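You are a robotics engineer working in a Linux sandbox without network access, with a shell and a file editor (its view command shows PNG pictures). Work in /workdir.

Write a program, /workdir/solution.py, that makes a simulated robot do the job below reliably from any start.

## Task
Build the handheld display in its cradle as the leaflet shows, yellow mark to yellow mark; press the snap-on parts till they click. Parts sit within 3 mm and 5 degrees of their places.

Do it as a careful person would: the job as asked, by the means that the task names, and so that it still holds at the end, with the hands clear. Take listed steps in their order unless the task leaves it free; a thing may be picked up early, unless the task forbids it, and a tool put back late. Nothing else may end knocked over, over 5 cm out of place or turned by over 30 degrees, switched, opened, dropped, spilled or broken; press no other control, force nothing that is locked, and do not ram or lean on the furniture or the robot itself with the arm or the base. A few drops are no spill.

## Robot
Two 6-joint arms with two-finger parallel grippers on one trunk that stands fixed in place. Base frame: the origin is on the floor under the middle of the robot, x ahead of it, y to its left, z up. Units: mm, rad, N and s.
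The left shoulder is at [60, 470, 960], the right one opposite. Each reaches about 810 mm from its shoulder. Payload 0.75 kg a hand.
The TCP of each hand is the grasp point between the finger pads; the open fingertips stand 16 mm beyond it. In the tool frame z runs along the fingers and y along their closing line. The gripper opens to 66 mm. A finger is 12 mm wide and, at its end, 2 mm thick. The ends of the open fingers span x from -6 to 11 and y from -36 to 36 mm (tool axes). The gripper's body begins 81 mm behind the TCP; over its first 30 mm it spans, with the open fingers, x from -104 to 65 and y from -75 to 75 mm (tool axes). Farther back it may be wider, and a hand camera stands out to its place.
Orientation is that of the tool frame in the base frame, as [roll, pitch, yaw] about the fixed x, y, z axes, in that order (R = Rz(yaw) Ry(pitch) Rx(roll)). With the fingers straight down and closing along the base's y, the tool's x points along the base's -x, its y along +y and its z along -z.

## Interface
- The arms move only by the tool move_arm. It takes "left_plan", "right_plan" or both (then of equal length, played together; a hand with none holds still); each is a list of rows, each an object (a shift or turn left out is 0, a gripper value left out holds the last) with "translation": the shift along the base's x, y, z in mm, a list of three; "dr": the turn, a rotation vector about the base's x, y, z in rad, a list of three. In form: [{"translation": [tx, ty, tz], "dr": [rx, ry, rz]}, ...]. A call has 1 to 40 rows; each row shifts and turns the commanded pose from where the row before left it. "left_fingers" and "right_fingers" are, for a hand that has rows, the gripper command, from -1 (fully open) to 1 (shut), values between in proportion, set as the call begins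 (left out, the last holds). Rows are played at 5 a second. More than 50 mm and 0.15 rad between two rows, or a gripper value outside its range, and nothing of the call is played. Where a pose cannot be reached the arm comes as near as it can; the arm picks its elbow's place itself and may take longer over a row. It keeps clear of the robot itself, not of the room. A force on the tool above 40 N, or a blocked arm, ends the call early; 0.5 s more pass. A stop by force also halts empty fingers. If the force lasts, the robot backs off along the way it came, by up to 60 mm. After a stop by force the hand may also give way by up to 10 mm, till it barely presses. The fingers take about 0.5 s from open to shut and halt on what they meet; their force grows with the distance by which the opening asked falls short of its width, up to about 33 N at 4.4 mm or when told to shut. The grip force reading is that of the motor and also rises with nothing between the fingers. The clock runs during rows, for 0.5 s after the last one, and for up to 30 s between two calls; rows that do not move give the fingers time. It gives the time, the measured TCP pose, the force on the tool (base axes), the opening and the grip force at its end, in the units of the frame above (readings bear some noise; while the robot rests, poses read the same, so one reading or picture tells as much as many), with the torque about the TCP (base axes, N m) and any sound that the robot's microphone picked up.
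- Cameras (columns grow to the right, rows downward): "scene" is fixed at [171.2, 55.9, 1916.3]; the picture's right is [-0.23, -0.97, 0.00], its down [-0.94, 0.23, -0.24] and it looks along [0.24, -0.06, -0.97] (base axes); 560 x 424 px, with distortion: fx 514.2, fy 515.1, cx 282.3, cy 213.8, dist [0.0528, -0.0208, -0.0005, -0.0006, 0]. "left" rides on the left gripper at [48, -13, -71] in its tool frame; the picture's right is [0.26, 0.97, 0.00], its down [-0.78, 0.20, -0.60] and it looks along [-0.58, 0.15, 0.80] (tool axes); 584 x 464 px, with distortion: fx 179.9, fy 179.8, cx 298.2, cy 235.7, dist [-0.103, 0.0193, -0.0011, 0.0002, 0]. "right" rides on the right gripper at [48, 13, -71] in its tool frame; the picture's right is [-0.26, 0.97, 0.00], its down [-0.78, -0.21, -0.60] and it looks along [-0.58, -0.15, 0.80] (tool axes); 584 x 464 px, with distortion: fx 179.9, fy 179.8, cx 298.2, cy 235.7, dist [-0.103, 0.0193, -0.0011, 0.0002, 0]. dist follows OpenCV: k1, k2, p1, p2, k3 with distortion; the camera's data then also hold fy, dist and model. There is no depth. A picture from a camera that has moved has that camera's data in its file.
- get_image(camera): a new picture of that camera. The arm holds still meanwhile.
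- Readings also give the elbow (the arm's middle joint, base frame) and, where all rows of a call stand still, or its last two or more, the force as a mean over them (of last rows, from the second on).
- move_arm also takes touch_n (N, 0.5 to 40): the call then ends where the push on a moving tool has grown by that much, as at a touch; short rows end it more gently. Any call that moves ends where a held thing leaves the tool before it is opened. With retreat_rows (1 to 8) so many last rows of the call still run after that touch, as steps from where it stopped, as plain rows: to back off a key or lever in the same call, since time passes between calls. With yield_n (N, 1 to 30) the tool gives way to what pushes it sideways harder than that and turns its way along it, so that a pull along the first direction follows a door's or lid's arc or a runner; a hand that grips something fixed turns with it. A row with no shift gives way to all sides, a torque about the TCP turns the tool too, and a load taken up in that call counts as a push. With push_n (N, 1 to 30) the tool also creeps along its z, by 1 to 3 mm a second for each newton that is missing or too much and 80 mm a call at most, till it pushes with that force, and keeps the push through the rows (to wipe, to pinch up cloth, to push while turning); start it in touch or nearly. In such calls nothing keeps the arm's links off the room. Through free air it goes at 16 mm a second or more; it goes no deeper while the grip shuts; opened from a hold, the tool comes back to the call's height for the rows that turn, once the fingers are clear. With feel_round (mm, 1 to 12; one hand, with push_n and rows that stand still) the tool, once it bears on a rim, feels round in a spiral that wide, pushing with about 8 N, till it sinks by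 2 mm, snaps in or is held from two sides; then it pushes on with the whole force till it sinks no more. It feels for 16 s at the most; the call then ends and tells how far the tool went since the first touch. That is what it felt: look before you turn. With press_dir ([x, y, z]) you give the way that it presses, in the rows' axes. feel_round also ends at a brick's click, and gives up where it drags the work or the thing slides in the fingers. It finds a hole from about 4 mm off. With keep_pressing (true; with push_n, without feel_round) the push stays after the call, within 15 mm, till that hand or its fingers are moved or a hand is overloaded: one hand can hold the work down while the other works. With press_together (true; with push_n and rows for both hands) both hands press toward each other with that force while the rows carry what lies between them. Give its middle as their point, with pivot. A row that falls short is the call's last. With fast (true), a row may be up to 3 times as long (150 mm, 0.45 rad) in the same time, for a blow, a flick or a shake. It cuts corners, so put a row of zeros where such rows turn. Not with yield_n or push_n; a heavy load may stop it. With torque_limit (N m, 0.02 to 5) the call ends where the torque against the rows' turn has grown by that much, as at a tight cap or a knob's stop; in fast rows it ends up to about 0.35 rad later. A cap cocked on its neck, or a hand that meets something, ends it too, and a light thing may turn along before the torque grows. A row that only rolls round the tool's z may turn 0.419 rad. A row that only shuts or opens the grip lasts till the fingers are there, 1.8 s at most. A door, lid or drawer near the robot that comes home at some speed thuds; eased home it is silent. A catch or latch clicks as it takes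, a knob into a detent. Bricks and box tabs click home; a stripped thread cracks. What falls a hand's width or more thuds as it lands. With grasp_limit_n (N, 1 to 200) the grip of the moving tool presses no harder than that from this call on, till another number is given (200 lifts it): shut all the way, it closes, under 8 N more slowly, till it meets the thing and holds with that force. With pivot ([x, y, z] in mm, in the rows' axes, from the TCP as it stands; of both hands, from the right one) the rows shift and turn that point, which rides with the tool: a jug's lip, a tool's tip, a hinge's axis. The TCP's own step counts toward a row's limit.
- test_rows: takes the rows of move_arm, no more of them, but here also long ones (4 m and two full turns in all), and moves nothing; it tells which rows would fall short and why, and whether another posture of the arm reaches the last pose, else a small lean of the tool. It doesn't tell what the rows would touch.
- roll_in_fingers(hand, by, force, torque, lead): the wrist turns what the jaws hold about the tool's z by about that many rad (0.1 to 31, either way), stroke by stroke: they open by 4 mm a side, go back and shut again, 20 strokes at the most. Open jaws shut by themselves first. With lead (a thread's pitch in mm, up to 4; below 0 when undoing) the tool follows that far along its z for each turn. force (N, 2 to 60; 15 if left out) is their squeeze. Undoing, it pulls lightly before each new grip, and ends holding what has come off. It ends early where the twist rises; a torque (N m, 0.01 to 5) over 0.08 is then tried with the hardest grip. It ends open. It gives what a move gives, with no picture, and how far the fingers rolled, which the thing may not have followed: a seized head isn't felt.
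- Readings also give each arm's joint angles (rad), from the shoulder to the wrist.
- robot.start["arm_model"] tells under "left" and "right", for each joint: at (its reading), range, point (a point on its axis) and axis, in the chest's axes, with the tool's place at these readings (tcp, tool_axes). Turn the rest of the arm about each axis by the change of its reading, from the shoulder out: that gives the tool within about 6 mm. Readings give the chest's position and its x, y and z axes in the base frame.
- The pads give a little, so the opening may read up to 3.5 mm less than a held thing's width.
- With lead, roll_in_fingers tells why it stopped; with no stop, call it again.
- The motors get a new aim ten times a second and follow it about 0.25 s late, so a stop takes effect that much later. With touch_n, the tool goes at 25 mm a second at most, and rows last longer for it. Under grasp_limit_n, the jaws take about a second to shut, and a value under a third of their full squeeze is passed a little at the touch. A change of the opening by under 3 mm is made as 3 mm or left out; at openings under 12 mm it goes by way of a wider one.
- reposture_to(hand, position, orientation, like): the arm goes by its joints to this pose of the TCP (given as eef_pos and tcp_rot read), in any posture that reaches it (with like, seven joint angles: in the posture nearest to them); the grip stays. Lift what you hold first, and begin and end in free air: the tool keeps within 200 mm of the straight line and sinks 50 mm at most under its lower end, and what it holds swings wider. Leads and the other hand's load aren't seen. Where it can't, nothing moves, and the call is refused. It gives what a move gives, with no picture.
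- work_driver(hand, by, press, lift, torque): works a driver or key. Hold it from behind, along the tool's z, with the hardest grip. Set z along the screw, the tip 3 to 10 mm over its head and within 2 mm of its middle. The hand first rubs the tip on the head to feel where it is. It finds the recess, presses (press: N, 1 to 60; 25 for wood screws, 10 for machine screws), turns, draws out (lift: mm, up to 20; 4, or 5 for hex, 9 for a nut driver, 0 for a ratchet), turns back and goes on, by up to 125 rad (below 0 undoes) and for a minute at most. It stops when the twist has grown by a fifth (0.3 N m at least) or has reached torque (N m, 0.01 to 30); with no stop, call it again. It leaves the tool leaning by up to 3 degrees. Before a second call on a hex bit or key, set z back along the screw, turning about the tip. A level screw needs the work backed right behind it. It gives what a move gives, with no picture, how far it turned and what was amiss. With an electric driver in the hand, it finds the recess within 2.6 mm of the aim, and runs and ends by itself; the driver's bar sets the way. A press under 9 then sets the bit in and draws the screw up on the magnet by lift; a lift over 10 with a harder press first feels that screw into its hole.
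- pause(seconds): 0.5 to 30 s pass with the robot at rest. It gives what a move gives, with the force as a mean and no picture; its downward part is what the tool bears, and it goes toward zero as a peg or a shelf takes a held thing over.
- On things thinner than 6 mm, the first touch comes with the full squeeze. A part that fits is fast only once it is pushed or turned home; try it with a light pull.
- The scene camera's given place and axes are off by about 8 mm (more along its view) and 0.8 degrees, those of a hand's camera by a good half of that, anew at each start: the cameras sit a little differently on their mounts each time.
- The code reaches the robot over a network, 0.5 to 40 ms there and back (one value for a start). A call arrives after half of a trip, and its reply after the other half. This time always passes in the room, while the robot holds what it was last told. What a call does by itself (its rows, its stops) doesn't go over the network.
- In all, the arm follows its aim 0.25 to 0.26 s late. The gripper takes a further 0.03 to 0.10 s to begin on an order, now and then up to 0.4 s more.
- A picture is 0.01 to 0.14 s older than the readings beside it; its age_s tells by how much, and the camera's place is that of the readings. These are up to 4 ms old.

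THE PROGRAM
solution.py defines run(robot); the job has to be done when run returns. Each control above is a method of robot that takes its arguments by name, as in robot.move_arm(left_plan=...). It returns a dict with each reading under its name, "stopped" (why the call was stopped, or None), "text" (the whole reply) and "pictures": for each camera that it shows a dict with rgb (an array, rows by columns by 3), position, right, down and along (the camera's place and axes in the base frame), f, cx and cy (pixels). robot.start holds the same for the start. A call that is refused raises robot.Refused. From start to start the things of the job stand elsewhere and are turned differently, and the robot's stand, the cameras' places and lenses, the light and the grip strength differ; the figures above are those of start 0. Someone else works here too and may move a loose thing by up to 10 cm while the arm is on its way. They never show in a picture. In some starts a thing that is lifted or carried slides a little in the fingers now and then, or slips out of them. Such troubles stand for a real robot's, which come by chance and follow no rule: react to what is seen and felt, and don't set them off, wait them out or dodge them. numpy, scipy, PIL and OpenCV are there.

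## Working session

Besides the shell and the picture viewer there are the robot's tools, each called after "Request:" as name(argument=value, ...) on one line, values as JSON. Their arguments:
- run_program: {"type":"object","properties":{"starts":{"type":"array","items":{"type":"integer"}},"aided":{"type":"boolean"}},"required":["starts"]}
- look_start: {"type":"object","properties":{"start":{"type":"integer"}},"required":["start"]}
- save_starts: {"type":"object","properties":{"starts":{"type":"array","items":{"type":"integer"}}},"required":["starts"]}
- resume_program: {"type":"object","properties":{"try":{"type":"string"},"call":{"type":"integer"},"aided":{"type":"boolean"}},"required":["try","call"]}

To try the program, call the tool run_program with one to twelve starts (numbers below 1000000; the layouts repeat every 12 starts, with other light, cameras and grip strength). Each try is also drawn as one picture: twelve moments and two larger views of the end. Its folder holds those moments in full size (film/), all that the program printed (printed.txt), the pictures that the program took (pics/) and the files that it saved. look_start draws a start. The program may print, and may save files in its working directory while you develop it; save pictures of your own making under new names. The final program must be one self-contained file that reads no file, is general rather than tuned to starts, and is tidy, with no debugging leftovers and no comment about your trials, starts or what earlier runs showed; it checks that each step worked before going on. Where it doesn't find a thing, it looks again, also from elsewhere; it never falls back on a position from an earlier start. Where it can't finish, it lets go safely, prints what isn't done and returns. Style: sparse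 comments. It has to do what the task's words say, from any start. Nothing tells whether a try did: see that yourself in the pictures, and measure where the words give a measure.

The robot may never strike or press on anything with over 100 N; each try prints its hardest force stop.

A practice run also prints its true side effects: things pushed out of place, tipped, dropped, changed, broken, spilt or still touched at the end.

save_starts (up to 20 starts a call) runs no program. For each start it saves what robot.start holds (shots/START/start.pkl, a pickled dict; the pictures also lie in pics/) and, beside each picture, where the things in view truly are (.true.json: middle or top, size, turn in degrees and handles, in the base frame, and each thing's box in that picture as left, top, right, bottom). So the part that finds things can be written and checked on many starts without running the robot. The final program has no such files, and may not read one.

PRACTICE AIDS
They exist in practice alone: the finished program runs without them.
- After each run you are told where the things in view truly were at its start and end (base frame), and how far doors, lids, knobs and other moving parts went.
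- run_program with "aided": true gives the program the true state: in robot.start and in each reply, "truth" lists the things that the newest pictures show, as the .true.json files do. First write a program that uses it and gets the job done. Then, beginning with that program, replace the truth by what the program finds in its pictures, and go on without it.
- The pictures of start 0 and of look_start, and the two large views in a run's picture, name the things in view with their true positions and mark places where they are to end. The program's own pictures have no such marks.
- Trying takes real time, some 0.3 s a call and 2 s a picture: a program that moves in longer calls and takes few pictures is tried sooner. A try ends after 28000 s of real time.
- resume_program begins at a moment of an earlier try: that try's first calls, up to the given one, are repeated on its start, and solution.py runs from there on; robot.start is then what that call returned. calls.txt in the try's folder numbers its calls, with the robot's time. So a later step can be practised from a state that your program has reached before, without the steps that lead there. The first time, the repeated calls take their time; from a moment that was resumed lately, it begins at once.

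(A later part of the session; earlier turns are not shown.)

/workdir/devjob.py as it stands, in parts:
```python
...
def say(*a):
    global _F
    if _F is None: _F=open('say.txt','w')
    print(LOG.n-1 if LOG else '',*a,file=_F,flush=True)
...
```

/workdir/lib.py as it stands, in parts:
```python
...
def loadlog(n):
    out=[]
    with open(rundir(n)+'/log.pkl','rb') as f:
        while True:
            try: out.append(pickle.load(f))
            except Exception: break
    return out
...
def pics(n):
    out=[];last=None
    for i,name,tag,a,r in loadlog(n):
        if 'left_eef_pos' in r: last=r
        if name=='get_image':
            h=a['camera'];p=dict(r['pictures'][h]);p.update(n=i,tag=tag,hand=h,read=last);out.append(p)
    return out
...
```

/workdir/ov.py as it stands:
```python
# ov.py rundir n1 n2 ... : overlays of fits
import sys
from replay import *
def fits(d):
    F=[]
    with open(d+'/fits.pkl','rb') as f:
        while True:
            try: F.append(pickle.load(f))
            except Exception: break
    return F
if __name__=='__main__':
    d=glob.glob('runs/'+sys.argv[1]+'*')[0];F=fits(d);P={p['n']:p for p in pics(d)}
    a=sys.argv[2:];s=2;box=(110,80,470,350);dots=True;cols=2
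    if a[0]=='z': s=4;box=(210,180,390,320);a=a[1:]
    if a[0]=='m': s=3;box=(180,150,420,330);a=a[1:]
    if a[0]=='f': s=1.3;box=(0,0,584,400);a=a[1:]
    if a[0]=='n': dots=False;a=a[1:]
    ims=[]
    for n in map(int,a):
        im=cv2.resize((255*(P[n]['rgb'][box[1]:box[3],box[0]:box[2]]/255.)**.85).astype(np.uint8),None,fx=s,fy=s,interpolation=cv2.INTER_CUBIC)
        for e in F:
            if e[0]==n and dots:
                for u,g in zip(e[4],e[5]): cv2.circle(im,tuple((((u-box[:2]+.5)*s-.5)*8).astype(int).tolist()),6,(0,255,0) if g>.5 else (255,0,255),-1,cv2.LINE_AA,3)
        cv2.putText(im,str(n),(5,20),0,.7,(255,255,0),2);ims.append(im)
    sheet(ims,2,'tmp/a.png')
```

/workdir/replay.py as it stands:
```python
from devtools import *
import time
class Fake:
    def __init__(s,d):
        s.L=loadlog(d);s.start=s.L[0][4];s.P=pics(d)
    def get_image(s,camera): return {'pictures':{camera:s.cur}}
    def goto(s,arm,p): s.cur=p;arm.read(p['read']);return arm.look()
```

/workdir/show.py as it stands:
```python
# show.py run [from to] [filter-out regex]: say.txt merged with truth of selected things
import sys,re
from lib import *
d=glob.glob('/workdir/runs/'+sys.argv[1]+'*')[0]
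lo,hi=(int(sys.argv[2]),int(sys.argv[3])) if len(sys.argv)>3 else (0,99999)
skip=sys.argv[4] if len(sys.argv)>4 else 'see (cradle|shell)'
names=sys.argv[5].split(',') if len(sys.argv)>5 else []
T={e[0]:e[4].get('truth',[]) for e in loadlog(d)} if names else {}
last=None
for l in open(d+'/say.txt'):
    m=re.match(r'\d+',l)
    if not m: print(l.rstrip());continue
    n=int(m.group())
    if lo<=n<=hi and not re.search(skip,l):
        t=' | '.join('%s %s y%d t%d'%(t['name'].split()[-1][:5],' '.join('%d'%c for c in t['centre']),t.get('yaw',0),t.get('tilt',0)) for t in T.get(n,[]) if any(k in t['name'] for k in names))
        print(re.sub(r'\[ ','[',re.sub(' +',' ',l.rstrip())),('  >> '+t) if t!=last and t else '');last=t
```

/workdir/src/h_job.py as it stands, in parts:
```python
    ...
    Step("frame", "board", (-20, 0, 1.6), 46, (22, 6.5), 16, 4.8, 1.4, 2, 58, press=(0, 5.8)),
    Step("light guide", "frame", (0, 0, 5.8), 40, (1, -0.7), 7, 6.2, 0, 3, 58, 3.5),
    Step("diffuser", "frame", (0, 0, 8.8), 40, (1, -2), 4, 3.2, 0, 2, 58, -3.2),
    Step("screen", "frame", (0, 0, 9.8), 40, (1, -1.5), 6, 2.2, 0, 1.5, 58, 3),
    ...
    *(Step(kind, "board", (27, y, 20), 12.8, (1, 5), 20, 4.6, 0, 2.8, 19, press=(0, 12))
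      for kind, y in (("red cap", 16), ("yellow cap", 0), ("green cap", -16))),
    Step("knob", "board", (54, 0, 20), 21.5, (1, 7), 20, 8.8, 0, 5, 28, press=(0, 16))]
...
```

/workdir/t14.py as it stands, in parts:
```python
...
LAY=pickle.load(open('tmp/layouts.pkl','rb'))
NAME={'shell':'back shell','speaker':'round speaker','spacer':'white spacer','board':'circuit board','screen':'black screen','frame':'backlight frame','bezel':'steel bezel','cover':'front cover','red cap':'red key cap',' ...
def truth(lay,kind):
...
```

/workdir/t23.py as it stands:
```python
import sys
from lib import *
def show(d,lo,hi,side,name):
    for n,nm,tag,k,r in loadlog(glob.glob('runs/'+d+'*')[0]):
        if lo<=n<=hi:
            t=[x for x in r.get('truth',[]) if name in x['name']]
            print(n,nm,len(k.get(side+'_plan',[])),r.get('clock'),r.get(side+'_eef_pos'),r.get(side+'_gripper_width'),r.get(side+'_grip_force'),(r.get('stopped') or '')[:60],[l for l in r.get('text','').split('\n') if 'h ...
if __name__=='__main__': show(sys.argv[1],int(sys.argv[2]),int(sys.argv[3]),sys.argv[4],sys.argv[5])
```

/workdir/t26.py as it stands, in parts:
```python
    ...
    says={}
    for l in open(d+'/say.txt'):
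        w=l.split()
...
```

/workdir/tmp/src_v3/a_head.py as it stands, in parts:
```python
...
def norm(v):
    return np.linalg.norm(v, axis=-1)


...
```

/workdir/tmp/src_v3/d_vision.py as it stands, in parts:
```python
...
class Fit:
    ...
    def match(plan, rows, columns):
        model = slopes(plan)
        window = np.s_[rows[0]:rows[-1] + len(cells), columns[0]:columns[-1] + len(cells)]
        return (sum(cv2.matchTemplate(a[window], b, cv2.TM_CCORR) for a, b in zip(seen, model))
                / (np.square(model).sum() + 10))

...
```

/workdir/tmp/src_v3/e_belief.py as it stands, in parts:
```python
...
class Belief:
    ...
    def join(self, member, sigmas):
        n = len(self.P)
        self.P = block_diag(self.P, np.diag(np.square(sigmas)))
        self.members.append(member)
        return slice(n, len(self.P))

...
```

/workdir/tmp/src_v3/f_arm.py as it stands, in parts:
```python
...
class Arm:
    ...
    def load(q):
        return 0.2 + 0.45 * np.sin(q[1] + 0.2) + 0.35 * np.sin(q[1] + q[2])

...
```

View /workdir/tmp/a.png

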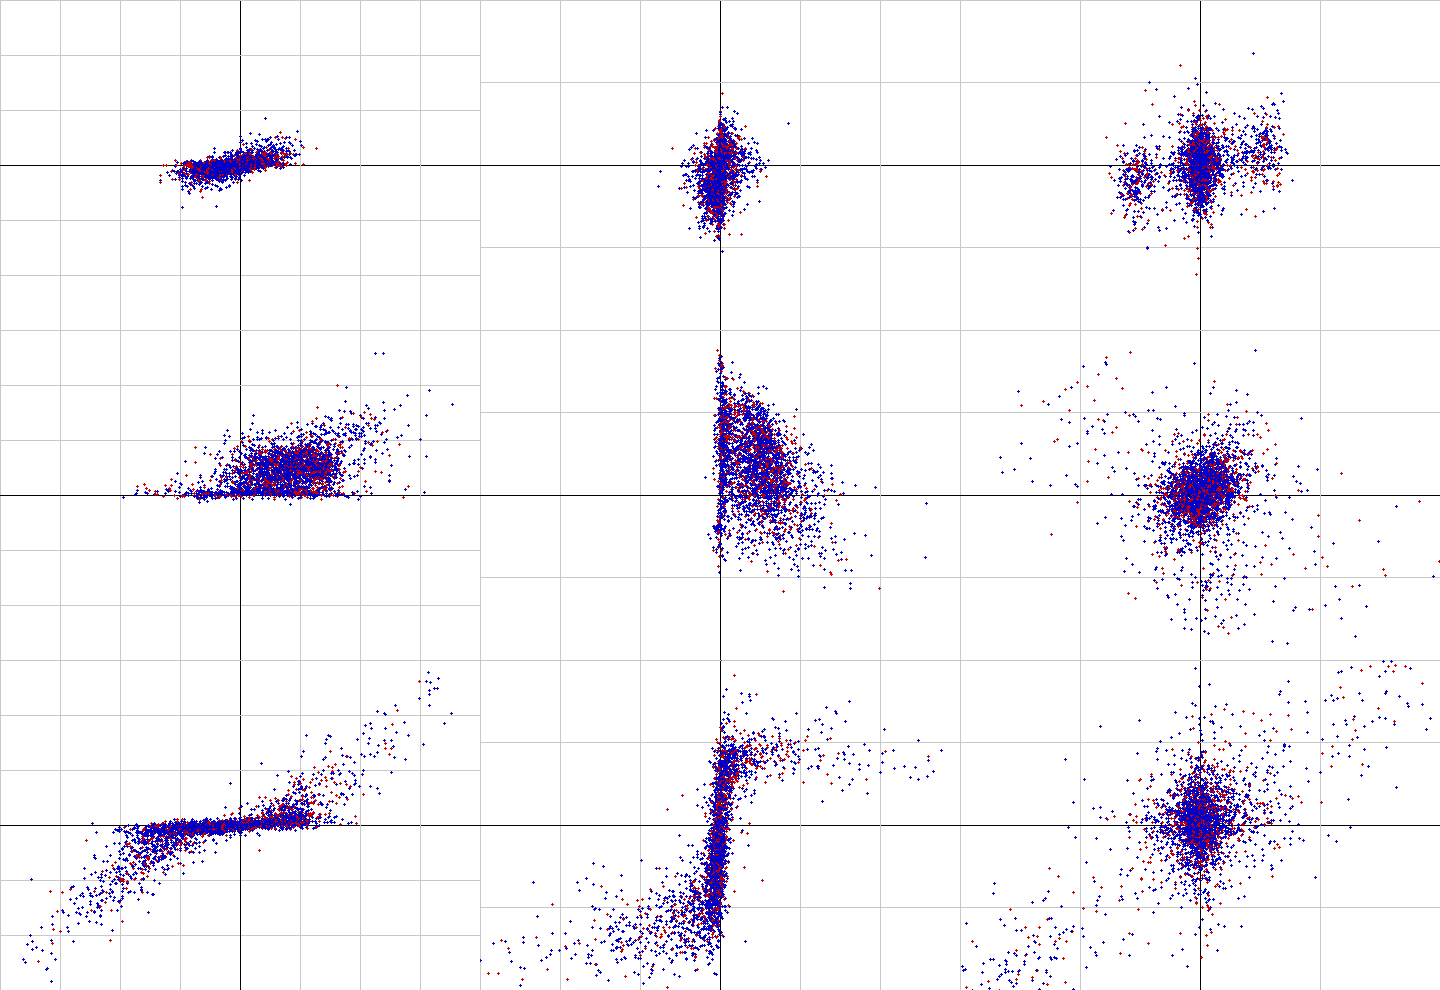

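```bash
cd /workdir && cat > t32.py <<'E'
# placements: down / touch / truth
import sys,re
from lib import *
kinds=sys.argv[2].split(',')
TN={'light guide':'light guide','diffuser':'diffuser','screen':'screen','bezel':'bezel','frame':'frame','battery':'battery','speaker':'speaker','spacer':'spacer','board':'board','cover':'cover','shell':'shell','red cap':'red key','yellow cap':'yellow key','green cap':'green key','knob':'wheel'}
for d in sorted(glob.glob('runs/'+sys.argv[1]+'*')):
    T={e[0]:e[4].get('truth',[]) for e in loadlog(d)};cur=None;line=''
    def tr(n):
        for m in range(n,n+8):
            c=[t for t in T.get(m,[]) if TN[cur] in t['name'] and np.hypot(t['centre'][0]-500,t['centre'][1]+10)<110]
            if c: return ' >> '+' '.join('%d,%d,%d t%d'%(*t['centre'],t['tilt']) for t in c)
        return ''
    for l in open(d+'/say.txt'):
        l=re.sub(r'\[ ','[',re.sub(' +',' ',l.strip()));m=re.match(r'(\d+) (.*)',l)
        if not m: continue
        n,t=int(m[1]),m[2]
        k=re.match(r'([a-z ]+) (left|right) \[',t)
        if k and k[1] in TN or t.startswith('CHECKP'):
            if line and cur in kinds: print(line)
            cur=k[1] if k else None;line=d[-3:]+' %d %s:'%(n,cur)
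        elif cur:
            w=t.split()
            if w[0] in('down','felt'): line+=' %s %s'%(w[0],' '.join(re.findall(r'-?[\d.]+',t)[:3]))
            if w[0]=='touch': line+=' touch '+re.findall(r'-?[\d.]+',t)[2]
            if w[0]=='rubbed': line+=' rub '+re.findall(r'-?[\d.]+',t)[2]
            if w[0]=='TEXT': line+=' SNAP'
            if w[0]=='left': line+=' left '+w[1][0]+' '+' '.join(re.findall(r'-?[\d.]+',t)[:3])+tr(n)
            if w[0]=='TROUBLE': line+=' !!'+t[8:]+tr(n)
    if line and cur in kinds: print(line)
E
python3 t32.py 027 'light guide,diffuser,screen' | cut -c1-200 | grep -v "slipped\|not in the f"; python3 t32.py 024 'light guide,diffuser,screen'| cut -c1-200
```

```text
121 459 light guide: down 1.1 -0.1 2.3 touch 0.4 rub 0.2 left T -0. -0.2 0.1 >> 500,11,776 t0
121 517 diffuser: down -0.1 -1.4 3.5 touch 14.5 rub -0.2 left T -0. -0.2 0. >> 500,12,778 t0
121 566 screen: down 1.3 3.1 3.3 touch -0.5 rub 0.1 left T 0.3 -0.5 0.1 >> 498,10,779 t0
122 487 light guide: down 2. 0.5 2.6 touch 0.8 rub 0.6 left T -0. -0.1 0. >> 499,11,776 t0
122 542 diffuser: down 2.1 -0. 4.3 touch 16.2 rub 0.4 left T -0. -0.1 0.1 >> 498,12,778 t0
122 588 screen: down 1.8 1.8 2.8 touch 1.7 rub 0.3 left T -0.2 -0.3 -0. >> 499,11,779 t0
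123 578 light guide: down 1.9 4.7 3.9 touch 2.7 rub 2.8 left T -0. -0.5 0.2 >> 505,9,779 t10
123 629 diffuser: down 1.6 0.3 9.6 down 2. 0.9 11.9 down -1.7 7.8 8.9 !!the diffuser does not go in >> 511,11,787 t6
124 522 light guide: down 0.9 0.4 0.9 touch 0.3 rub 0.4 left T -0. -0.2 0. >> 499,10,776 t0
124 573 diffuser: down -0.6 1. 4.8 touch 15.4 rub 0.2 left T 0. -0. 0. >> 500,12,778 t0
124 619 screen: down 2.1 2.9 2.3 touch 0.7 rub 0.4 left T -0.3 -0.3 -0.1 >> 498,12,779 t0
125 489 light guide: down 1. 5.3 3.6 touch 3.3 rub 3.1 left T -0. -0.6 0.2 >> 506,10,779 t10
125 546 diffuser: down 0.6 0.5 9.2 down 1. -0.3 9. down 0.7 0.8 8.5 !!the diffuser does not go in >> 502,10,787 t6
127 505 light guide: down 0.3 -0.1 -0.4 touch 0.2 rub 0.4 left T -0. -0.1 0.1 >> 500,11,776 t0
127 557 diffuser: down 1.8 2.3 3.7 touch 12.9 rub 0. left T -0. -0. 0. >> 500,12,778 t0
127 607 screen: down 1. 3. 2.4 touch 0. rub 0.2 left T -0.1 -0. -0.1 >> 499,11,779 t0
112 429 light guide: down 1.7 -0.7 3.1 left [ 0. 0.1 0. >> 500,9,777 t0
112 472 diffuser: down 1.4 -1.7 3.5 left [ 0. -0.1 0.1 >> 501,9,779 t0
112 509 screen: down -0.2 0.6 0.5 left [ 0.4 -1.8 0.1 >> 498,9,782 t3
113 447 light guide: down 0.4 0.3 -1.3 left [ 0. 0.2 0. >> 501,9,777 t0
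113 497 diffuser: down -3.9 2.5 5.6 left [ 0. 0. 0. >> 501,10,779 t0
113 538 screen: down -0.4 0. 2.2 left [ -0.3 -0.2 -0. >> 499,9,781 t0
114 418 light guide: down 1. -0.3 0.9 left [ -0. -0. -0. >> 500,9,777 t0
114 458 diffuser: down 1.5 -1.2 3.4 left [ 0. -0.1 -0. >> 500,10,779 t0
114 499 screen: down 0.3 2.3 1.6 left [ -0.4 -0.3 -0.1 >> 499,9,781 t0
```

```bash
cd /workdir && python3 t32.py 027 'shell,speaker,battery,spacer,board,frame,bezel,cover,red cap,yellow cap,green cap,knob' | sort -s -k3,3 | cut -c1-230 | grep -v "not get down\|no grip"
```

```text
120 139 battery: down 0. 0.6 -0.1 left T 0.3 0.1 -0. >> 501,11,760 t0 touch 1.3 SNAP
121 140 battery: down 0.6 -0.9 -0.1 left T 0.4 -0.5 -0.2 >> 499,9,760 t0 touch 1.2 SNAP
122 157 battery: down -0.2 0.1 0.4 left T 0.5 -0.1 -0.2 >> 500,11,760 t0 touch 1.6 SNAP
123 147 battery: down -4.3 1.5 1.8 down -1.5 1.7 1.8 down -0.4 0.5 2.1 !!the battery does not go in >> 501,11,760 t1
123 234 battery: down 1.5 -0.1 -0.1 left T 0.6 -0.1 -0.2 >> 501,10,760 t0 touch 1.1 SNAP
124 165 battery: down -0.5 0.3 0.5 left T 0.4 0. -0.2 >> 500,11,760 t0 SNAP touch -0.3
125 142 battery: down -2.1 2.7 2.6 down -0.7 0.6 0.4 left T 0.2 0.2 -0.3 >> 500,11,760 t0 touch 0.8 SNAP
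126 246 battery: down -0.7 1. -0.1 left T -0.2 0. -0.1 >> 500,11,760 t0 touch 1.2 SNAP
127 145 battery: !!the battery is not where it was
127 163 battery: down -2. 2.2 2.3 down -1.1 1. 0.5 left T 0.3 0.2 -0. >> 501,10,760 t0 touch 1. SNAP
121 621 bezel: !!the part slipped from the fingers >> 437,8,753 t15
121 670 bezel: !!the bezel is not where it was >> 437,8,753 t15
122 638 bezel: down 0.8 0.3 1.4 left T 0.1 0. 0.8 >> 500,10,781 t0 touch 0.9 SNAP left T -0. -0.1 0.1 >> 499,10,779 t0
124 670 bezel: down 0.9 0.2 1.1 left T 0.4 0. 0.8 >> 499,10,781 t0 touch 1.2 SNAP left T 0. 0.2 0.1 >> 500,11,780 t0
127 660 bezel: down 0.1 -1.1 1.4 left T -0.3 -0.5 0.8 >> 499,11,781 t0 touch 1.1 SNAP left T 0.1 0.1 0.1 >> 501,9,780 t0
121 364 board: down -0.4 0.2 0.6 left T 0.2 0. -0.2 >> 500,-10,781 t0
122 389 board: down 0. -1.1 0.4 left T 0.1 -0.8 -0.2 >> 499,-10,781 t0
123 477 board: down -0.7 -1.4 1.2 left T -0.1 -0.8 -0.1 >> 499,-9,781 t0
124 407 board: down 2.7 3.3 6.8 down -0.4 -0.1 1.3 left T 0. -0.1 -0.1 >> 500,-10,781 t0
125 389 board: down -0.8 -1.4 1.2 left T -0.1 -0.6 -0.2 >> 499,-10,781 t0
127 410 board: down 0.3 -0.3 0.8 left T 0.3 -0.4 -0.1 >> 500,-10,781 t0
122 705 cover: down -0.7 0.3 15.4 down -0.4 0.5 1.3 left T -0. 0.1 0.5 >> 500,-9,776 t0 touch 2.2 SNAP left T 0. 0. 0. >> 500,-9,775 t0
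124 728 cover: down -0.6 1.3 1.2 left T -0.3 0. 0.6 >> 500,-9,776 t0 touch 1.4 SNAP left T -0.1 0.1 0.1 >> 501,-9,775 t0
127 713 cover: down -1.1 0.8 1.4 left T -0.1 0. 0.7 >> 500,-10,776 t0 touch 1.2 SNAP left T 0. 0. 0. >> 500,-9,775 t0
121 401 frame: down 0.9 0.4 2.4 left T -0.2 0.1 1.2 >> 500,10,776 t0 touch 0.8 SNAP left T -0.1 0.1 0.2 >> 501,9,775 t0
122 424 frame: down 1.2 2.5 1.9 left T 0. 0.6 1.3 >> 501,9,776 t0 touch 0.4 SNAP left T -0.2 0.1 0.2 >> 499,11,775 t0
123 514 frame: down 0.6 0. 2. left T 0.2 0.1 1.3 >> 499,11,776 t0 touch 0.3 SNAP left T -0. 0.2 0.2 >> 499,10,775 t0
124 461 frame: down 0.2 0.1 2.5 left T 0. 0.2 1.4 >> 500,9,776 t0 touch 0.1 SNAP left T -0. -0. 0.2 >> 500,9,775 t0
125 424 frame: down 1.3 1.2 2.2 left T -0.2 0.4 1.2 >> 500,9,776 t0 touch 0.3 SNAP left T -0. 0.2 0.2 >> 501,9,775 t0
127 447 frame: down 1.1 0.2 1.9 left T 0. 0.1 1.4 >> 500,9,776 t0 touch 0.4 SNAP left T -0. 0.2 0.2 >> 501,9,775 t0
122 883 green cap: SNAP felt 2.8 2.3 -1.4 down 3.3 1.5 -1.4 left T -0.1 0.1 -0. >> 485,-36,793 t0
127 869 green cap: SNAP felt 1.9 0.6 -1.8 down 2. 0.1 -1.8 left T -0.1 0.1 -0. >> 485,-36,793 t0
122 927 knob: felt -1.3 0.3 0.4 down -0. 1.4 0.4 left T -0.1 -0.5 0.7 touch 6.9 SNAP SNAP left T 0.1 -0. 0.1
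127 912 knob: felt 3.5 10.3 0.6 down 10.9 -0.6 0.6 left T -2.9 0.2 -0.1 >> 502,-55,799 t47 touch 8. left T -1. 0.2 -0.3 >> 502,-57,799 t41 touch 8.6 left T -0.6 0.6 -0.3 >> 503,-58,799 t39 !!the knob does not click >> 503,-58,799 
127 983 knob: felt 5.9 7.8 -8. down 5.3 -0.8 -6.9 left F 0. 0. -0. >> 504,-55,797 t88 touch 3. left F 0. 0. 0. >> 510,-53,797 t90 touch 1.8 left F 0. -0. 0. >> 507,-53,797 t88 !!the knob does not click >> 507,-53,797 t88
127 1059 knob: felt -0.2 1.3 -2.2 down 1.2 0.6 -2.2 left F 0. 0. -0. >> 496,-51,797 t90 touch -0.7 left F 0. -0. 0. >> 496,-50,797 t90 touch -1.6 left F 0. 0. 0. >> 493,-51,797 t87 !!the knob does not click >> 493,-51,797 t87
127 1127 knob: felt -3.8 -0.7 -2.6 down -1.6 3.5 -2.6 left F 0. 0. -0. >> 499,-54,797 t84 touch 2.9 left T -1.3 0.4 -0.5 >> 502,-52,797 t90 touch 5.7 left F 0. -0. 0. >> 505,-53,797 t90 !!the knob does not click >> 505,-53,797 t90
127 1202 knob: felt -2.6 1.2 -2.1 down 0.5 2.8 -2.1 left F 0. -0. 0. >> 496,-51,797 t90 touch 0.4 left F 0. -0. -0. >> 455,-28,843 t73 touch 0.3 left F 0. 0. -0. >> 451,-34,824 t74 !!the knob does not click >> 451,-34,824 t74
122 790 red cap: SNAP felt 2.5 2. -3.1 down 1.4 -0.3 -1.5 left T -0. -0. 0. >> 516,-37,793 t0
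124 801 red cap: felt 6.7 6.7 -1.1 down 9.1 -2.4 -1. left T 0.3 1.1 -0.1 >> 523,-30,795 t34 touch 0.6 left F 0. 0. 0. >> 523,-30,795 t33 touch -5.9 left F 0. 0. 0. >> 602,-47,746 t95 !!the red cap does not click >> 602,-47,746 t95
127 785 red cap: SNAP felt 1.2 0.4 -1.6 down 0.9 -0.8 -1.6 left T -0.1 0.1 0. >> 517,-36,793 t0
120 46 shell: down -0.8 0.1 0.3 left T -0.3 -0.1 0.1 >> 500,-10,762 t0
121 46 shell: down -0. -0.1 0.5 left T 0.1 -0.3 0.2 >> 500,-11,762 t0
122 46 shell: down 0.2 0.5 0.2 left T 0.3 0.4 0.1 >> 500,-10,762 t0
123 46 shell: down -0.5 -0.1 0.2 left T -0.3 -0.1 0.2 >> 500,-10,762 t0
124 46 shell: !!the shell is not where it was
124 61 shell: down -0.1 0.2 -0.1 left T -0.3 0.1 0.2 >> 500,-10,762 t0
125 46 shell: down -0.1 0.6 0.2 left T 0.1 0.3 0.2 >> 500,-10,762 t0
126 46 shell: down -1.9 1.4 5. down -0.3 0.9 0. left T -0.1 0.3 -0.1 >> 500,-10,762 t0
127 46 shell: down -0. 0.3 -0.1 left T -0.2 0.4 0.2 >> 500,-10,762 t0
120 192 spacer: felt 0.5 1. 9.2 down 1.1 -0.2 9.2 left T -0.1 0.1 0.1 >> 486,51,760 t0
121 191 spacer: down -0.8 1.1 5.8 left T 0.1 -0.1 0.1 >> 484,49,760 t0
121 233 spacer: down 0.9 -0.4 6.4 left T 0. 0.3 0. >> 516,50,760 t0 485,50,760 t0
121 277 spacer: down 0. -0.2 6.1 left T -0. -0.3 0. >> 514,51,760 t0 484,50,760 t0 484,-70,760 t0
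121 320 spacer: down -0.2 0. 6.9 left T -0.1 -0.1 0.1 >> 514,51,760 t0 514,-70,760 t0 484,50,760 t0 484,-70,760 t0
122 212 spacer: down -1.2 0.5 6. left T 0.4 0.1 0.1 >> 485,49,760 t0
122 257 spacer: down 0. -0.1 7.4 left T 0. 0.2 -0.1 >> 516,50,760 t0 486,50,760 t0
122 303 spacer: down 0.1 -0.8 6.4 left T 0.2 -0. 0. >> 484,-70,760 t0 514,49,760 t0 484,50,760 t0
122 346 spacer: down 0.8 -0.4 6.9 left T 0.2 0.3 0. >> 486,-69,760 t0 515,50,760 t0 516,-70,760 t0 485,50,760 t0
123 289 spacer: felt -0.4 -0.8 3.9 down 0.6 0.3 10.7 left T -0.4 -0. 0.1 >> 485,51,760 t0
123 338 spacer: down 0.8 -0.3 7.2 left T 0.1 0.1 0. >> 485,51,760 t0 516,51,760 t0
123 388 spacer: down 0. -0.3 6.9 left T 0.4 -0.1 0. >> 484,51,760 t0 514,50,760 t0 484,-70,760 t0
123 433 spacer: down 0.8 -1. 7.4 left T -0. 0.3 0. >> 516,-69,760 t0 485,51,760 t0 515,51,760 t0 486,-69,760 t0
124 229 spacer: down 0.6 -0.8 6.1 left T 0.2 0.1 0.1 >> 485,49,760 t0
124 276 spacer: down 0.1 0.2 7.2 left T 0.1 0.2 0. >> 485,49,760 t0 515,49,760 t0
124 318 spacer: down -0.3 -0.2 6. left T -0.1 -0.2 0.1 >> 484,-70,760 t0 484,50,760 t0 514,50,760 t0
124 363 spacer: down 0.4 -0.9 7. left T -0. 0.3 0.1 >> 486,-70,760 t0 485,50,760 t0 516,50,760 t0 516,-70,760 t0
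125 214 spacer: felt -1.1 -1.8 8.6 down -2. 0.7 8.6 left T 0.2 0.2 0.1 >> 485,49,760 t0
125 258 spacer: felt -0.4 0.1 9.8 down -0.1 0.4 9.8 left T 0.2 0.2 0.1 >> 485,50,760 t0 515,50,760 t0
125 300 spacer: down -1. 0.1 7.4 left T -0.1 -0.1 0. >> 484,-70,760 t0 485,49,760 t0 514,50,760 t0
125 345 spacer: down 0.2 -1.4 7.1 left T 0.3 0.4 0. >> 485,-70,760 t0 485,50,760 t0 514,50,760 t0 516,-70,760 t0
126 303 spacer: down -0. -0.9 5.8 left T 0.1 -0.5 0.2 >> 484,51,760 t0
126 347 spacer: down 0.9 -0.6 7.3 left T -0. 0.2 0.1 >> 486,50,760 t0 516,51,760 t0
126 394 spacer: felt 0.8 1.2 12.4 down 1.3 -0.4 12.4 left T 0. -0.1 0.2 >> 485,-70,760 t0 485,50,760 t0 516,50,760 t0
126 434 spacer: felt 0.5 0.8 4.2 down 0.9 -0.3 4.2 left F 0. 0. 0. >> 505,-78,808 t19 512,41,803 t19 540,40,813 t19 532,-80,819 t19 !!the spacer does not sit right >> 505,-78,808 t19 512,41,803 t19 540,40,813 t19 532,-80,819 t19 S
127 237 spacer: felt 0.9 5.1 14.8 down 5.1 -0.8 14.8 left T -0.2 -0.2 0.1 >> 485,51,760 t0
127 280 spacer: felt 0.5 0.1 6.5 down 0.3 -0.4 6.5 left T -0.2 -0.2 0.1 >> 515,51,760 t0 486,51,760 t0
127 324 spacer: down -0.1 -0.3 6.8 left T 0.1 -0.4 0.1 >> 514,51,760 t0 484,51,760 t0 484,-69,760 t0
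127 367 spacer: down 0. -1.1 7.1 left T -0.1 0.3 0.1 >> 515,51,760 t0 485,51,760 t0 486,-69,760 t0 516,-69,760 t0
120 84 speaker: down -0.1 -0.3 0.5 left T -0. -0.2 0. >> 500,-39,759 t0 touch 0.5
121 85 speaker: down 1. 0.1 0.4 left T -0.4 0.1 0.2 >> 500,-40,759 t0 touch -0.5
122 86 speaker: felt 0.6 2. 2. down 2.1 -0.1 2. felt -1.2 0.5 0.2 down 0.2 1.3 0.2 left T -0.4 -0. 0.2 >> 500,-39,759 t0 touch 0.5
123 88 speaker: down 1.4 -1.2 0.8 left T -0.2 0.5 0.2 >> 501,-39,759 t0 touch -0.3
124 106 speaker: felt 1.1 2.5 0.9 down 2.7 -0.4 0.9 left T -0.1 -0.3 -0.1 >> 500,-39,759 t0 touch 0.7
125 85 speaker: down 0.4 0. 0.5 left T -0.5 -0.3 0.1 >> 500,-40,759 t0 touch -0.4
126 103 speaker: felt -1.3 1.4 2.2 down 1. 1.6 2.2 felt -0.5 -2.4 2.4 down -2.4 -0.1 2.4 felt 0.2 2.5 2.9 down 2.4 0.4 2.9 !!the speaker does not go in >> 500,-37,762 t11
126 189 speaker: down -0.2 0.4 0.3 left T -0.1 -0.4 0.1 >> 499,-39,759 t0 touch 0.2
127 85 speaker: felt 1.7 -0.4 -1. down 0.1 -1.8 -1. left T 0.3 0.5 0.2 >> 501,-41,759 t0 touch -0.1
122 839 yellow cap: SNAP felt 2.5 1.9 -3.9 down 0.7 0.1 -2.4 left T 0. 0. -0. >> 500,-37,793 t0
127 826 yellow cap: SNAP felt 1.4 -0.1 -1.1 down 1.4 -0.4 -1.1 left T 0. 0. -0. >> 501,-36,793 t0
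```

```bash
cd /workdir && f(){ python3 show.py $1 $2 $3 'see (cradle|shell|board|frame)' "$4" | cut -c1-150 | sed 's/ F \[/ F[/'; echo; }; f 027_start124 824 838 'red key'; f 027_start127 938 950 wheel; f 027_start122 953 986 wheel;  for s in 122 127; do grep -B4 "felt" runs/027_start$s/say.txt | grep nudge | awk '{print}' | tail -12 | cut -c1-80; done
```

```text
825 see cover OK 0.63 n217 s1 [0.2 -0. 0.1 -1.4 -0.3 -0.3]   >> cap 518 -35 829 y-73 t3
825 see red cap OK 0.82 n15 s0 [0. -0. -0.1 0.5 -3.6 -0. ] 
827 see cover OK 0.63 n222 s1 [0.3 -0. -0.3 -1.6 -1.4 -1. ]   >> cap 517 -38 807 y-73 t3
827 see red cap OK 0.80 n15 s0 [-0. 0. 0.3 -0.7 -2.4 0. ] 
827 hover [-0.8 -0.9 13.8 -8.8 -0.1 -1.6] 
827 nudge [0.4 -1.1 13.8] F[-0.7 0.2 3.1] 
828 nudge [-0.1 -1.3 10.6] F[-3. -2.6 3.3]   >> cap 516 -38 804 y-73 t3
829 nudge [-1.4 -0.9 7. ] F[-1.6 -2.2 2.5]   >> cap 515 -37 800 y-73 t3
830 nudge [0.4 0.7 6.8] F[-9.5 -8.3 2.5]   >> cap 517 -36 800 y-73 t3
831 nudge [0.8 1.2 7.2] F[-9.4 -7.3 1.7]   >> cap 517 -35 800 y-73 t3
832 nudge [1.4 1.5 6. ] F[-9.6 -8.3 1.8]   >> cap 518 -35 799 y-73 t3
833 nudge [2.1 2.2 5.6] F[-9.6 -9.5 1.7]   >> cap 519 -34 799 y-73 t3
834 nudge [3. 3.4 4.5] F[9.4 7.5 7.3]   >> cap 519 -33 798 y-73 t6
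835 STOP stopped in row 3 (right hand): it sank and bears again, or is held from two sides; the commanded pose is now t   >> cap 523 -29 795 y-56 t36
835 felt [6.7 6.7 -1.1] 
835 down [9.1 -2.4 -1. -8.9 -65.3 -9.5] 

939 see cover OK 0.65 n239 s1 [0.3 0. 0. -1.2 -1.7 -0. ]   >> cap 500 -64 812 y-64 t1
939 see knob OK 0.89 n90 s0 [-0.1 -0. -0.1 2.6 6.1 -0.1] 
939 hover [-1.4 1.2 16.8 20.5 3.1 6.9] 
939 nudge [-1.6 -1. 16.8] F[-3.9 -1.8 1. ] 
940 nudge [1.1 0.1 15.6] F[-8.9 -5.5 1.2]   >> cap 502 -62 811 y-64 t1
941 nudge [0.8 0.2 13.6] F[-7.1 -5.6 1.5]   >> cap 502 -62 809 y-64 t1
942 nudge [0.6 0.1 10.8] F[-7.9 -6.2 1.5]   >> cap 502 -62 806 y-64 t1
943 nudge [0.7 0.4 10.5] F[-8.5 -4.9 2.9] 
944 nudge [0.8 0.4 10.1] F[-7.8 -5.9 2.7]   >> cap 502 -62 805 y-64 t1
945 nudge [1.1 0.1 9.3] F[-7.7 -5.8 1.9] 
946 nudge [1.5 -0.3 8.9] F[-7.2 -4.6 1.8]   >> cap 503 -63 804 y-64 t1
947 nudge [3.4 1.4 7.8] F[5.8 3.2 8.6]   >> cap 504 -61 804 y-64 t4
948 STOP stopped in row 3 (right hand): it sank and bears again, or is held from two sides; the commanded pose is now t   >> cap 504 -54 799 y-67 t51
948 felt [3.5 10.3 0.6] 
948 down [10.9 -0.6 0.6 11.7 -37.6 -6.1] 

953 see cover OK 0.73 n296 s3 [-0.3 0.5 0.2 1.9 0.5 0.5] 
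953 see knob OK 0.86 n84 s1 [0.2 -0.1 0. 5.9 20.7 -0.1] 
957 see cover OK 0.65 n214 s0 [-0.1 -0. -0.1 -0.5 -1.2 0.9] 
957 see knob OK 0.88 n84 s0 [-0. -0.1 0.1 4.9 6.4 -0.1] 
959 see cover OK 0.62 n216 s0 [-0. -0. -0. -0.6 -1.6 0. ] 
959 see knob OK 0.88 n84 s1 [-0.2 -0.1 0.2 2. 16.6 -0.1] 
959 hover [-0.7 -1. 18.7 14.8 1.7 -1. ] 
959 nudge [0.8 -0.9 18.7] F[1. 0.1 2.9] 
960 nudge [0.2 -0.5 15.7] F[1.5 0. 2.9] 
961 nudge [0.4 0.3 14.3] F[2.2 2.2 2.1] 
962 nudge [0.3 0.2 11.6] F[2.1 1.2 2.1] 
963 nudge [-0.3 0.1 9.1] F[2.5 1.1 2.7] 
964 nudge [-0.3 0.1 6.5] F[2. 1.2 2.9] 
965 nudge [-0.4 0. 3.5] F[1.1 1. 3.2] 
966 nudge [-0.2 0. 1.2] F[3.2 1.6 3.3] 
967 nudge [-0. 0.3 1. ] F[1.9 0.9 4.3] 
968 nudge [0. 0.4 0.9] F[3.4 0.6 6.2] 
969 nudge [0.1 0.4 0.9] F[1.8 -0.7 7.7] 
970 felt [-1.3 0.3 0.4] 
970 down [-0. 1.4 0.4 6.6 -18.7 -49.4] 
976 see cover OK 0.60 n250 s3 [0.4 -0.7 0. -0.2 -2.3 -0.5] 
976 see knob OK 0.68 n120 s2 [-0.1 -0.8 1.9 0.5 -0.3 -0.9] 
976 left True [-0.1 -0.5 0.7 0.2 -0. -0. ] 
979 nudge [-5.4 -4.4 7. ] F[-15.3 -10.7 6.7] 
980 nudge [5.5 -3.6 12.9] F[-18.1 -17. 14.9] 
980 touch [3.6 5.5 6.9] 
981 press 4 [2.3 0.4 1. ] F[-9. -11.6 19.9] 
982 press 8 [2.3 0.2 0.8] F[-8. -11.2 22.5] 
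983 press 12 [2. 0.3 0.6] F[-7.5 -9.4 25.8] 
984 TEXT ['heard: snap, pop'] 
984 press 16 [1.5 0.1 -0.4] F[-10.6 -12.4 27.2] 
985 TEXT ['heard: snap'] 

136    nudge [-0.  -0.1  2.9] F [-9.8 -7.7  3.4]
137    nudge [0.4 0.2 2.8] F [-14.7 -13.8   7.7]
831    nudge [0.8 0.7 0.7] F [2.2 0.8 6.6]
832    nudge [0.9 0.7 0.6] F [4.2 2.  8.7]
875    nudge [ 0.4 -0.1  0.7] F [2.8 3.5 6.7]
876    nudge [0.5 0.1 0.7] F [2.  2.8 8.5]
920    nudge [0.2 0.8 1.1] F [0.6 0.9 6. ]
921    nudge [0.5 1.  0.9] F [1.3 3.3 6.5]
966    nudge [-0.2  0.   1.2] F [3.2 1.6 3.3]
967    nudge [-0.   0.3  1. ] F [1.9 0.9 4.3]
968    nudge [0.  0.4 0.9] F [3.4 0.6 6.2]
969    nudge [0.1 0.4 0.9] F [ 1.8 -0.7  7.7]
1089    nudge [-0.2 -0.   8.4] F [-0.3 -0.3  3. ]
1090    nudge [-0.4  0.5  6.4] F [ 0.2 -0.7  2.4]
1091    nudge [-0.4 -0.1  3.4] F [-2.  -0.5  2.7]
1092    nudge [-0.3 -0.2  0.3] F [-2.8 -2.4  3.7]
1159    nudge [-0.3  0.1  0.9] F [1.6 0.  2.6]
1160    nudge [-0.5 -0.1  0.6] F [0.8 1.  2.9]
1161    nudge [-0.6 -0.1  0.4] F [0.3 0.3 2.5]
1162    nudge [-0.6  0.3  0.2] F [-2.6 -3.   4.5]
1231    nudge [-0.3 -0.1  7.6] F [-2.4 -2.5  1.5]
1232    nudge [-0.4  0.3  5.3] F [-1.4 -1.9  2.4]
1233    nudge [-0.1  0.4  2. ] F [-1.9 -1.2  2.4]
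1234    nudge [-0.4  0.4  0. ] F [-2.7 -2.9  3.4]
```

```bash
cd /workdir && cat > t33.py <<'E'
import pickle,numpy as np,sys
from lib import *
np.set_printoptions(precision=2,suppress=True,linewidth=200)
D=pickle.load(open('tmp/calls.pkl','rb'))
for o in D: o['s']=-o['F']@o['J'][:3,:3]/230
seqs=[];cur=[]
for a,b in zip(D,D[1:]):
    if a['run']==b['run'] and a['side']==b['side'] and b['nudge'] and not b['stop'] and a['c'] is not None and b['c'] is not None and b['F'][2]<5:
        cur=(cur or [a])+[b]
    else:
        if len(cur)>2: seqs.append(cur)
        cur=[]
pickle.dump(seqs,open('tmp/seqs.pkl','wb'));print(len(seqs))
for j in (0,1,2):
    X=[];Y=[]
    for S in seqs:
        e=np.array([(o['q']-o['c'])[j]*1e3+o['s'][j] for o in S]);c=np.array([o['c'][j] for o in S])*1e3
        for t in range(4,len(S)):
            X.append([e[t-2]-e[t-1],e[t-3]-e[t-1],e[t-4]-e[t-1],c[t]-c[t-1],c[t-1]-c[t-2],1]);Y.append(e[t]-e[t-1])
    X,Y=np.array(X),np.array(Y);w=np.linalg.lstsq(X,Y,rcond=None)[0];print(j,len(Y),w,Y.std().round(2),(X@w-Y).std().round(2))
for S in seqs[300:312]:
    print(np.array([(o['q']-o['c'])[2]*1e3+o['s'][2] for o in S]).round(0),'| dz',np.diff([o['C'][2,3] for o in S]).round(1))
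E
python3 t33.py
```

```text
476
0 2036 [ 0.21  0.09  0.11 -0.49 -0.09 -0.09] 2.97 2.4
1 2036 [ 0.01  0.06  0.11 -0.85  0.31  1.93] 5.39 3.72
2 2036 [0.23 0.08 0.12 0.11 0.05 0.43] 4.41 3.98
[ 8. 10.  7.  6.  8. 11. 10. 11.] | dz [-2.8 -2.4 -2.  -3.  -2.7 -2.7  0.4]
[ 2.  2.  2. -2.  3.  3.] | dz [-3.  -2.8 -3.2 -3.1 -1.3]
[-2. -4. -1. -2.  4.] | dz [-2.7 -3.4 -2.8 -2.8]
[3. 9. 9. 8. 8.] | dz [-2.9 -2.1 -2.8 -2.7]
[ 3. -5.  2. -4.] | dz [-6.7 -4.4  0.5]
[-2.  3. -1.  1. -0.] | dz [-2.9 -2.4 -2.7 -2.6]
[-3. -2. -2.  4.  3.] | dz [-2.8 -2.4 -2.9 -2.3]
[ 2. -4. -4.  4. -7. -5.  2. -9.] | dz [-2.8 -3.6 -3.6 -2.3 -3.5 -2.2  0.7]
[ 1.  4.  5.  7. 13. 13. 16. 16. 19. 12.  2.  9.  8. 11.  8.] | dz [ 1.6 -4.4 -2.1  2.8 -0.2  1.2 -2.  -2.7 -3.5 -2.6 -3.  -2.2 -2.5 -0.3]
[ 8.  6. 10. 10. 10.  8.  8.] | dz [-2.9 -3.  -2.6 -2.9 -3.1 -1.6]
[ 1. -2.  4. -2.  0.] | dz [ 0.3 -2.6 -2.5 -1.1]
[ 8. 10.  9.  9. 13. 11.  7.  9.  7.] | dz [-7.3 -7.7 -2.4 -2.6 -2.8 -3.2 -1.1 -2.7]
```

```bash
cd /workdir && cat > t34.py <<'E'
import pickle,numpy as np,sys
from lib import *
from scipy.optimize import least_squares
np.set_printoptions(precision=2,suppress=True,linewidth=200)
seqs=pickle.load(open('tmp/seqs.pkl','rb'))
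def basis(o):
    s=1 if o['side']=='left' else -1
    r=o['p'][:2]-(60,470*s);r/=np.linalg.norm(r);return np.array([[*r,0],[-s*r[1],s*r[0],0],[0,0,1]])
R=[]
for S in seqs:
    for t in range(1,len(S)):
        a,b=S[t-1],S[t];z=S[max(t-2,0)];B=basis(a)
        R.append(dict(first=t==1,dc=(b['c']-a['c'])*1e3,pc=(a['c']-z['c'])*1e3,pq=(a['q']-z['q'])*1e3,dq=(b['q']-a['q'])*1e3,s=a['s'],s1=b['s'],J=B@a['J'][:3]/1e3,dC=B@(b['C']-a['C'])[:3,3],dp=B@(b['p']-a['p']),pp=B@(a['p']-z['p']),pC=B@(a['C']-z['C'])[:3,3],left=a['side']=='left',q=a['q']))
A={k:np.array([r[k] for r in R]) for k in R[0]}
pickle.dump(A,open('tmp/A.pkl','wb'))
sp=A['s'][:,2]+A['dc'][:,2]
for name,m in (('first',A['first']),('locked',~A['first']&(sp>-8)&(sp<4)),('edge-',~A['first']&(sp<-8)&(sp>-16)),('edge+',~A['first']&(sp>4)&(sp<12)),('out',~A['first']&(sp<-16)),('in',~A['first']&(sp>12))):
    X=np.c_[A['dC'],A['pC'],A['pp'],A['s'],np.ones(len(sp))][m];Y=A['dp'][m];w=np.linalg.lstsq(X,Y,rcond=None)[0]
    print(name,m.sum(),'mean',Y.mean(0),'sd',Y.std(0),'resid',(X@w-Y).std(0),'dC sd',A['dC'][m].std(0));print(w.T)
print(A['J'][A['left']].mean(0),A['J'][~A['left']].mean(0))
E
python3 t34.py
```

```text
first 476 mean [-0.05  0.03 -2.7 ] sd [1.62 1.18 1.54] resid [0.79 0.67 1.32] dC sd [2.28 2.21 1.55]
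[[ 0.63 -0.02 -0.04 -0.   -0.    0.    0.    0.    0.    0.03  0.08 -0.09 -0.58]
 [ 0.06  0.43 -0.03 -0.    0.    0.    0.    0.    0.   -0.09 -0.01  0.02 -0.07]
 [ 0.21  0.02  0.21 -0.    0.   -0.    0.    0.    0.    0.08 -0.06 -0.01 -1.83]]
locked 1145 mean [ 0.04  0.04 -1.8 ] sd [0.44 0.52 1.27] resid [0.4  0.42 0.9 ] dC sd [0.42 1.4  1.34]
[[-0.01 -0.08 -0.04  0.1  -0.03 -0.07 -0.21 -0.03  0.08  0.    0.   -0.03 -0.09]
 [-0.01  0.19 -0.01  0.03  0.11  0.   -0.02 -0.08  0.01 -0.04  0.    0.01 -0.02]
 [ 0.12  0.02  0.52  0.16 -0.03 -0.02 -0.36 -0.04  0.24  0.01 -0.04 -0.01 -0.21]]
edge- 679 mean [ 0.24  0.08 -1.84] sd [0.5  0.51 1.24] resid [0.46 0.4  0.9 ] dC sd [0.68 1.4  1.2 ]
[[ 0.13 -0.05 -0.03  0.12 -0.04 -0.06 -0.18 -0.04  0.07  0.    0.06 -0.05 -0.29]
 [ 0.03  0.2   0.01 -0.03  0.1  -0.01 -0.    0.01 -0.01 -0.02  0.01 -0.01 -0.13]
 [-0.49 -0.08  0.51 -0.01  0.03  0.08 -0.09 -0.21  0.22  0.02 -0.02  0.03  0.46]]
edge+ 651 mean [-0.23 -0.04 -2.25] sd [0.5  0.52 1.27] resid [0.44 0.4  1.01] dC sd [0.65 1.57 1.16]
[[ 0.4  -0.04 -0.    0.05 -0.03  0.03 -0.11  0.04 -0.04 -0.01  0.05 -0.08 -0.13]
 [ 0.16  0.17 -0.01 -0.03  0.12 -0.   -0.01 -0.08  0.   -0.04  0.01 -0.01  0.04]
 [ 0.01 -0.01  0.56 -0.06 -0.07  0.27 -0.12  0.12 -0.07 -0.01  0.02 -0.03 -0.5 ]]
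out 333 mean [ 0.96  0.16 -1.92] sd [0.96 0.67 1.33] resid [0.71 0.51 1.03] dC sd [2.1  1.78 2.03]
[[ 0.4   0.02  0.1   0.12 -0.03 -0.02 -0.21  0.12 -0.07  0.05  0.05 -0.11 -0.82]
 [ 0.09  0.22 -0.02 -0.01  0.13 -0.01  0.02 -0.05 -0.01 -0.03  0.02 -0.02 -0.39]
 [-0.24 -0.04  0.55 -0.17 -0.1   0.21 -0.05  0.19 -0.08  0.07 -0.03 -0.06 -0.92]]
in 163 mean [-1.14 -0.12 -2.77] sd [1.24 0.55 1.7 ] resid [0.85 0.39 1.5 ] dC sd [2.32 1.64 2.11]
[[ 0.57 -0.07 -0.06  0.06  0.07  0.04 -0.09 -0.32 -0.02 -0.01  0.03 -0.09  0.22]
 [-0.02  0.21  0.02  0.01  0.09  0.04  0.13 -0.11 -0.12 -0.05 -0.03  0.04 -0.1 ]
 [ 0.06 -0.08  0.21 -0.12  0.13  0.13  0.05 -0.62 -0.   -0.02 -0.04  0.04 -1.77]]
[[ 0.   -0.17 -0.32  0.06 -0.16 -0.  ]
 [-0.57 -0.03 -0.05 -0.11 -0.1  -0.  ]
 [ 0.   -0.57 -0.31  0.07 -0.02 -0.  ]] [[-0.   -0.17 -0.33  0.04 -0.15 -0.  ]
 [-0.58 -0.02 -0.03 -0.09 -0.08 -0.  ]
 [ 0.   -0.58 -0.32  0.04 -0.04  0.  ]]
```

```bash
cd /workdir && python3 show.py 027_start121 636 696 'see (cradle|shell|board|frame)' bezel | cut -c1-260; python3 t23.py 027_start121 636 640 left bezel; python3 ov.py 027_start121 f $(python3 - <<'E'
from lib import *
print(*[p['n'] for p in pics('runs/027_start121') if 638<p['n']<660][:4])
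E
)
```

```text
638 STOP stopped in row 19 (left hand): the held thing left the tool; the commanded pose is now the measured one   >> bezel 437 8 753 y-102 t15
638 TROUBLE the part slipped from the fingers 
643 sight [(0.41, array([438.4, 15. , 743. ]), 'bezel'), (0.18, array([497.4, 17.2, 780.2]), 'bezel'), (0.16, array([480.7, -35.6, 780.2]), 'bezel'), (0.09, array([396.3, 23.2, 743. ]), 'bezel')] 
648 sight [(0.37, array([439. , 15.6, 743. ]), 'bezel'), (0.17, array([498.3, 15.9, 780.2]), 'bezel'), (0.13, array([496.2, -46.7, 780.2]), 'bezel')] 
648 bezel right [30. 0. 180.] 
653 see bezel OK 0.44 n219 s8 [-0.5 0.1 5.7 71.6 82.8 25.7] 
656 see bezel OK 0.44 n234 s8 [0.1 0.1 0.4 77.4 22.3 -12.8] 
656 nudge [-1.1 -1.4 13.4] F [-5.5 -6.2 3.6] 
657 nudge [0.9 0.9 12.9] F [-7.5 -7.3 5.1] 
658 nudge [1.3 1.5 12.7] F [-7.2 -8.2 7.1] 
659 nudge [2.4 2.2 12. ] F [3.7 4.4 7.7] 
660 nudge [2.2 1.9 11.3] F [5.1 7.7 7.4] 
660 TROUBLE the fingers do not get down beside the bezel 
666 sight [(0.37, array([439. , 14.8, 743. ]), 'bezel'), (0.18, array([500.1, 16.7, 779.9]), 'bezel'), (0.12, array([481.8, 70.1, 779.9]), 'bezel')] 
670 sight [(0.39, array([438.8, 15.4, 743. ]), 'bezel'), (0.17, array([500.1, 16.4, 779.9]), 'bezel'), (0.15, array([482.7, -45.8, 779.9]), 'bezel')] 
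670 bezel right [30. 0. 180.] 
675 see bezel NO 0.40 n219 s0 [-0.2 -0.3 5.2 51.7 76.8 13.1] 
675 TROUBLE the bezel is not where it was 
681 sight [(0.36, array([439.2, 14.8, 743. ]), 'bezel'), (0.17, array([482.4, -44.5, 779.9]), 'bezel'), (0.17, array([500.2, 16.7, 779.9]), 'bezel')] 
685 sight [(0.37, array([438.9, 15.3, 743. ]), 'bezel'), (0.17, array([500.2, 16.5, 779.9]), 'bezel')] 
685 bezel right [30. 0. 180.] 
690 see bezel OK 0.44 n219 s9 [-0.4 -0.1 5.2 74.8 84.7 24.7] 
693 see bezel OK 0.51 n213 s11 [0.2 0.1 1.2 107.6 26. -16.3] 
693 nudge [0.2 0.1 14. ] F [-4.5 -4.3 2.2] 
694 nudge [0.8 0.5 12.2] F [-6. -3.7 4.2] 
695 nudge [1.3 0.9 12.2] F [-7.4 -7.1 6.7] 
695 TROUBLE the fingers do not get down beside the bezel 
636 move_arm 12 940.8 [586.7, 347.9, 845.7] 49.6 9.7  [] [([579.0, 332.0, 823.0], -76.0, 0)]
637 move_arm 3 941.9 [586.0, 348.1, 855.7] 49.6 9.8  [] [([579.0, 333.0, 833.0], -76.0, 0)]
638 move_arm 21 947.1 [433.1, 3.9, 856.1] 22.6 0.1 stopped in row 19 (left hand): the held thing left the tool; [] [([437.0, 8.0, 753.0], -102.0, 15)]
639 move_arm 27 953.1 [387.7, 507.0, 947.1] 0.0 10.8  [] [([437.0, 8.0, 753.0], -102.0, 15)]
640 move_arm 0 958.7 [386.4, 507.5, 947.1] 0.0 11.3  [] [([437.0, 8.0, 753.0], -102.0, 15)]
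```

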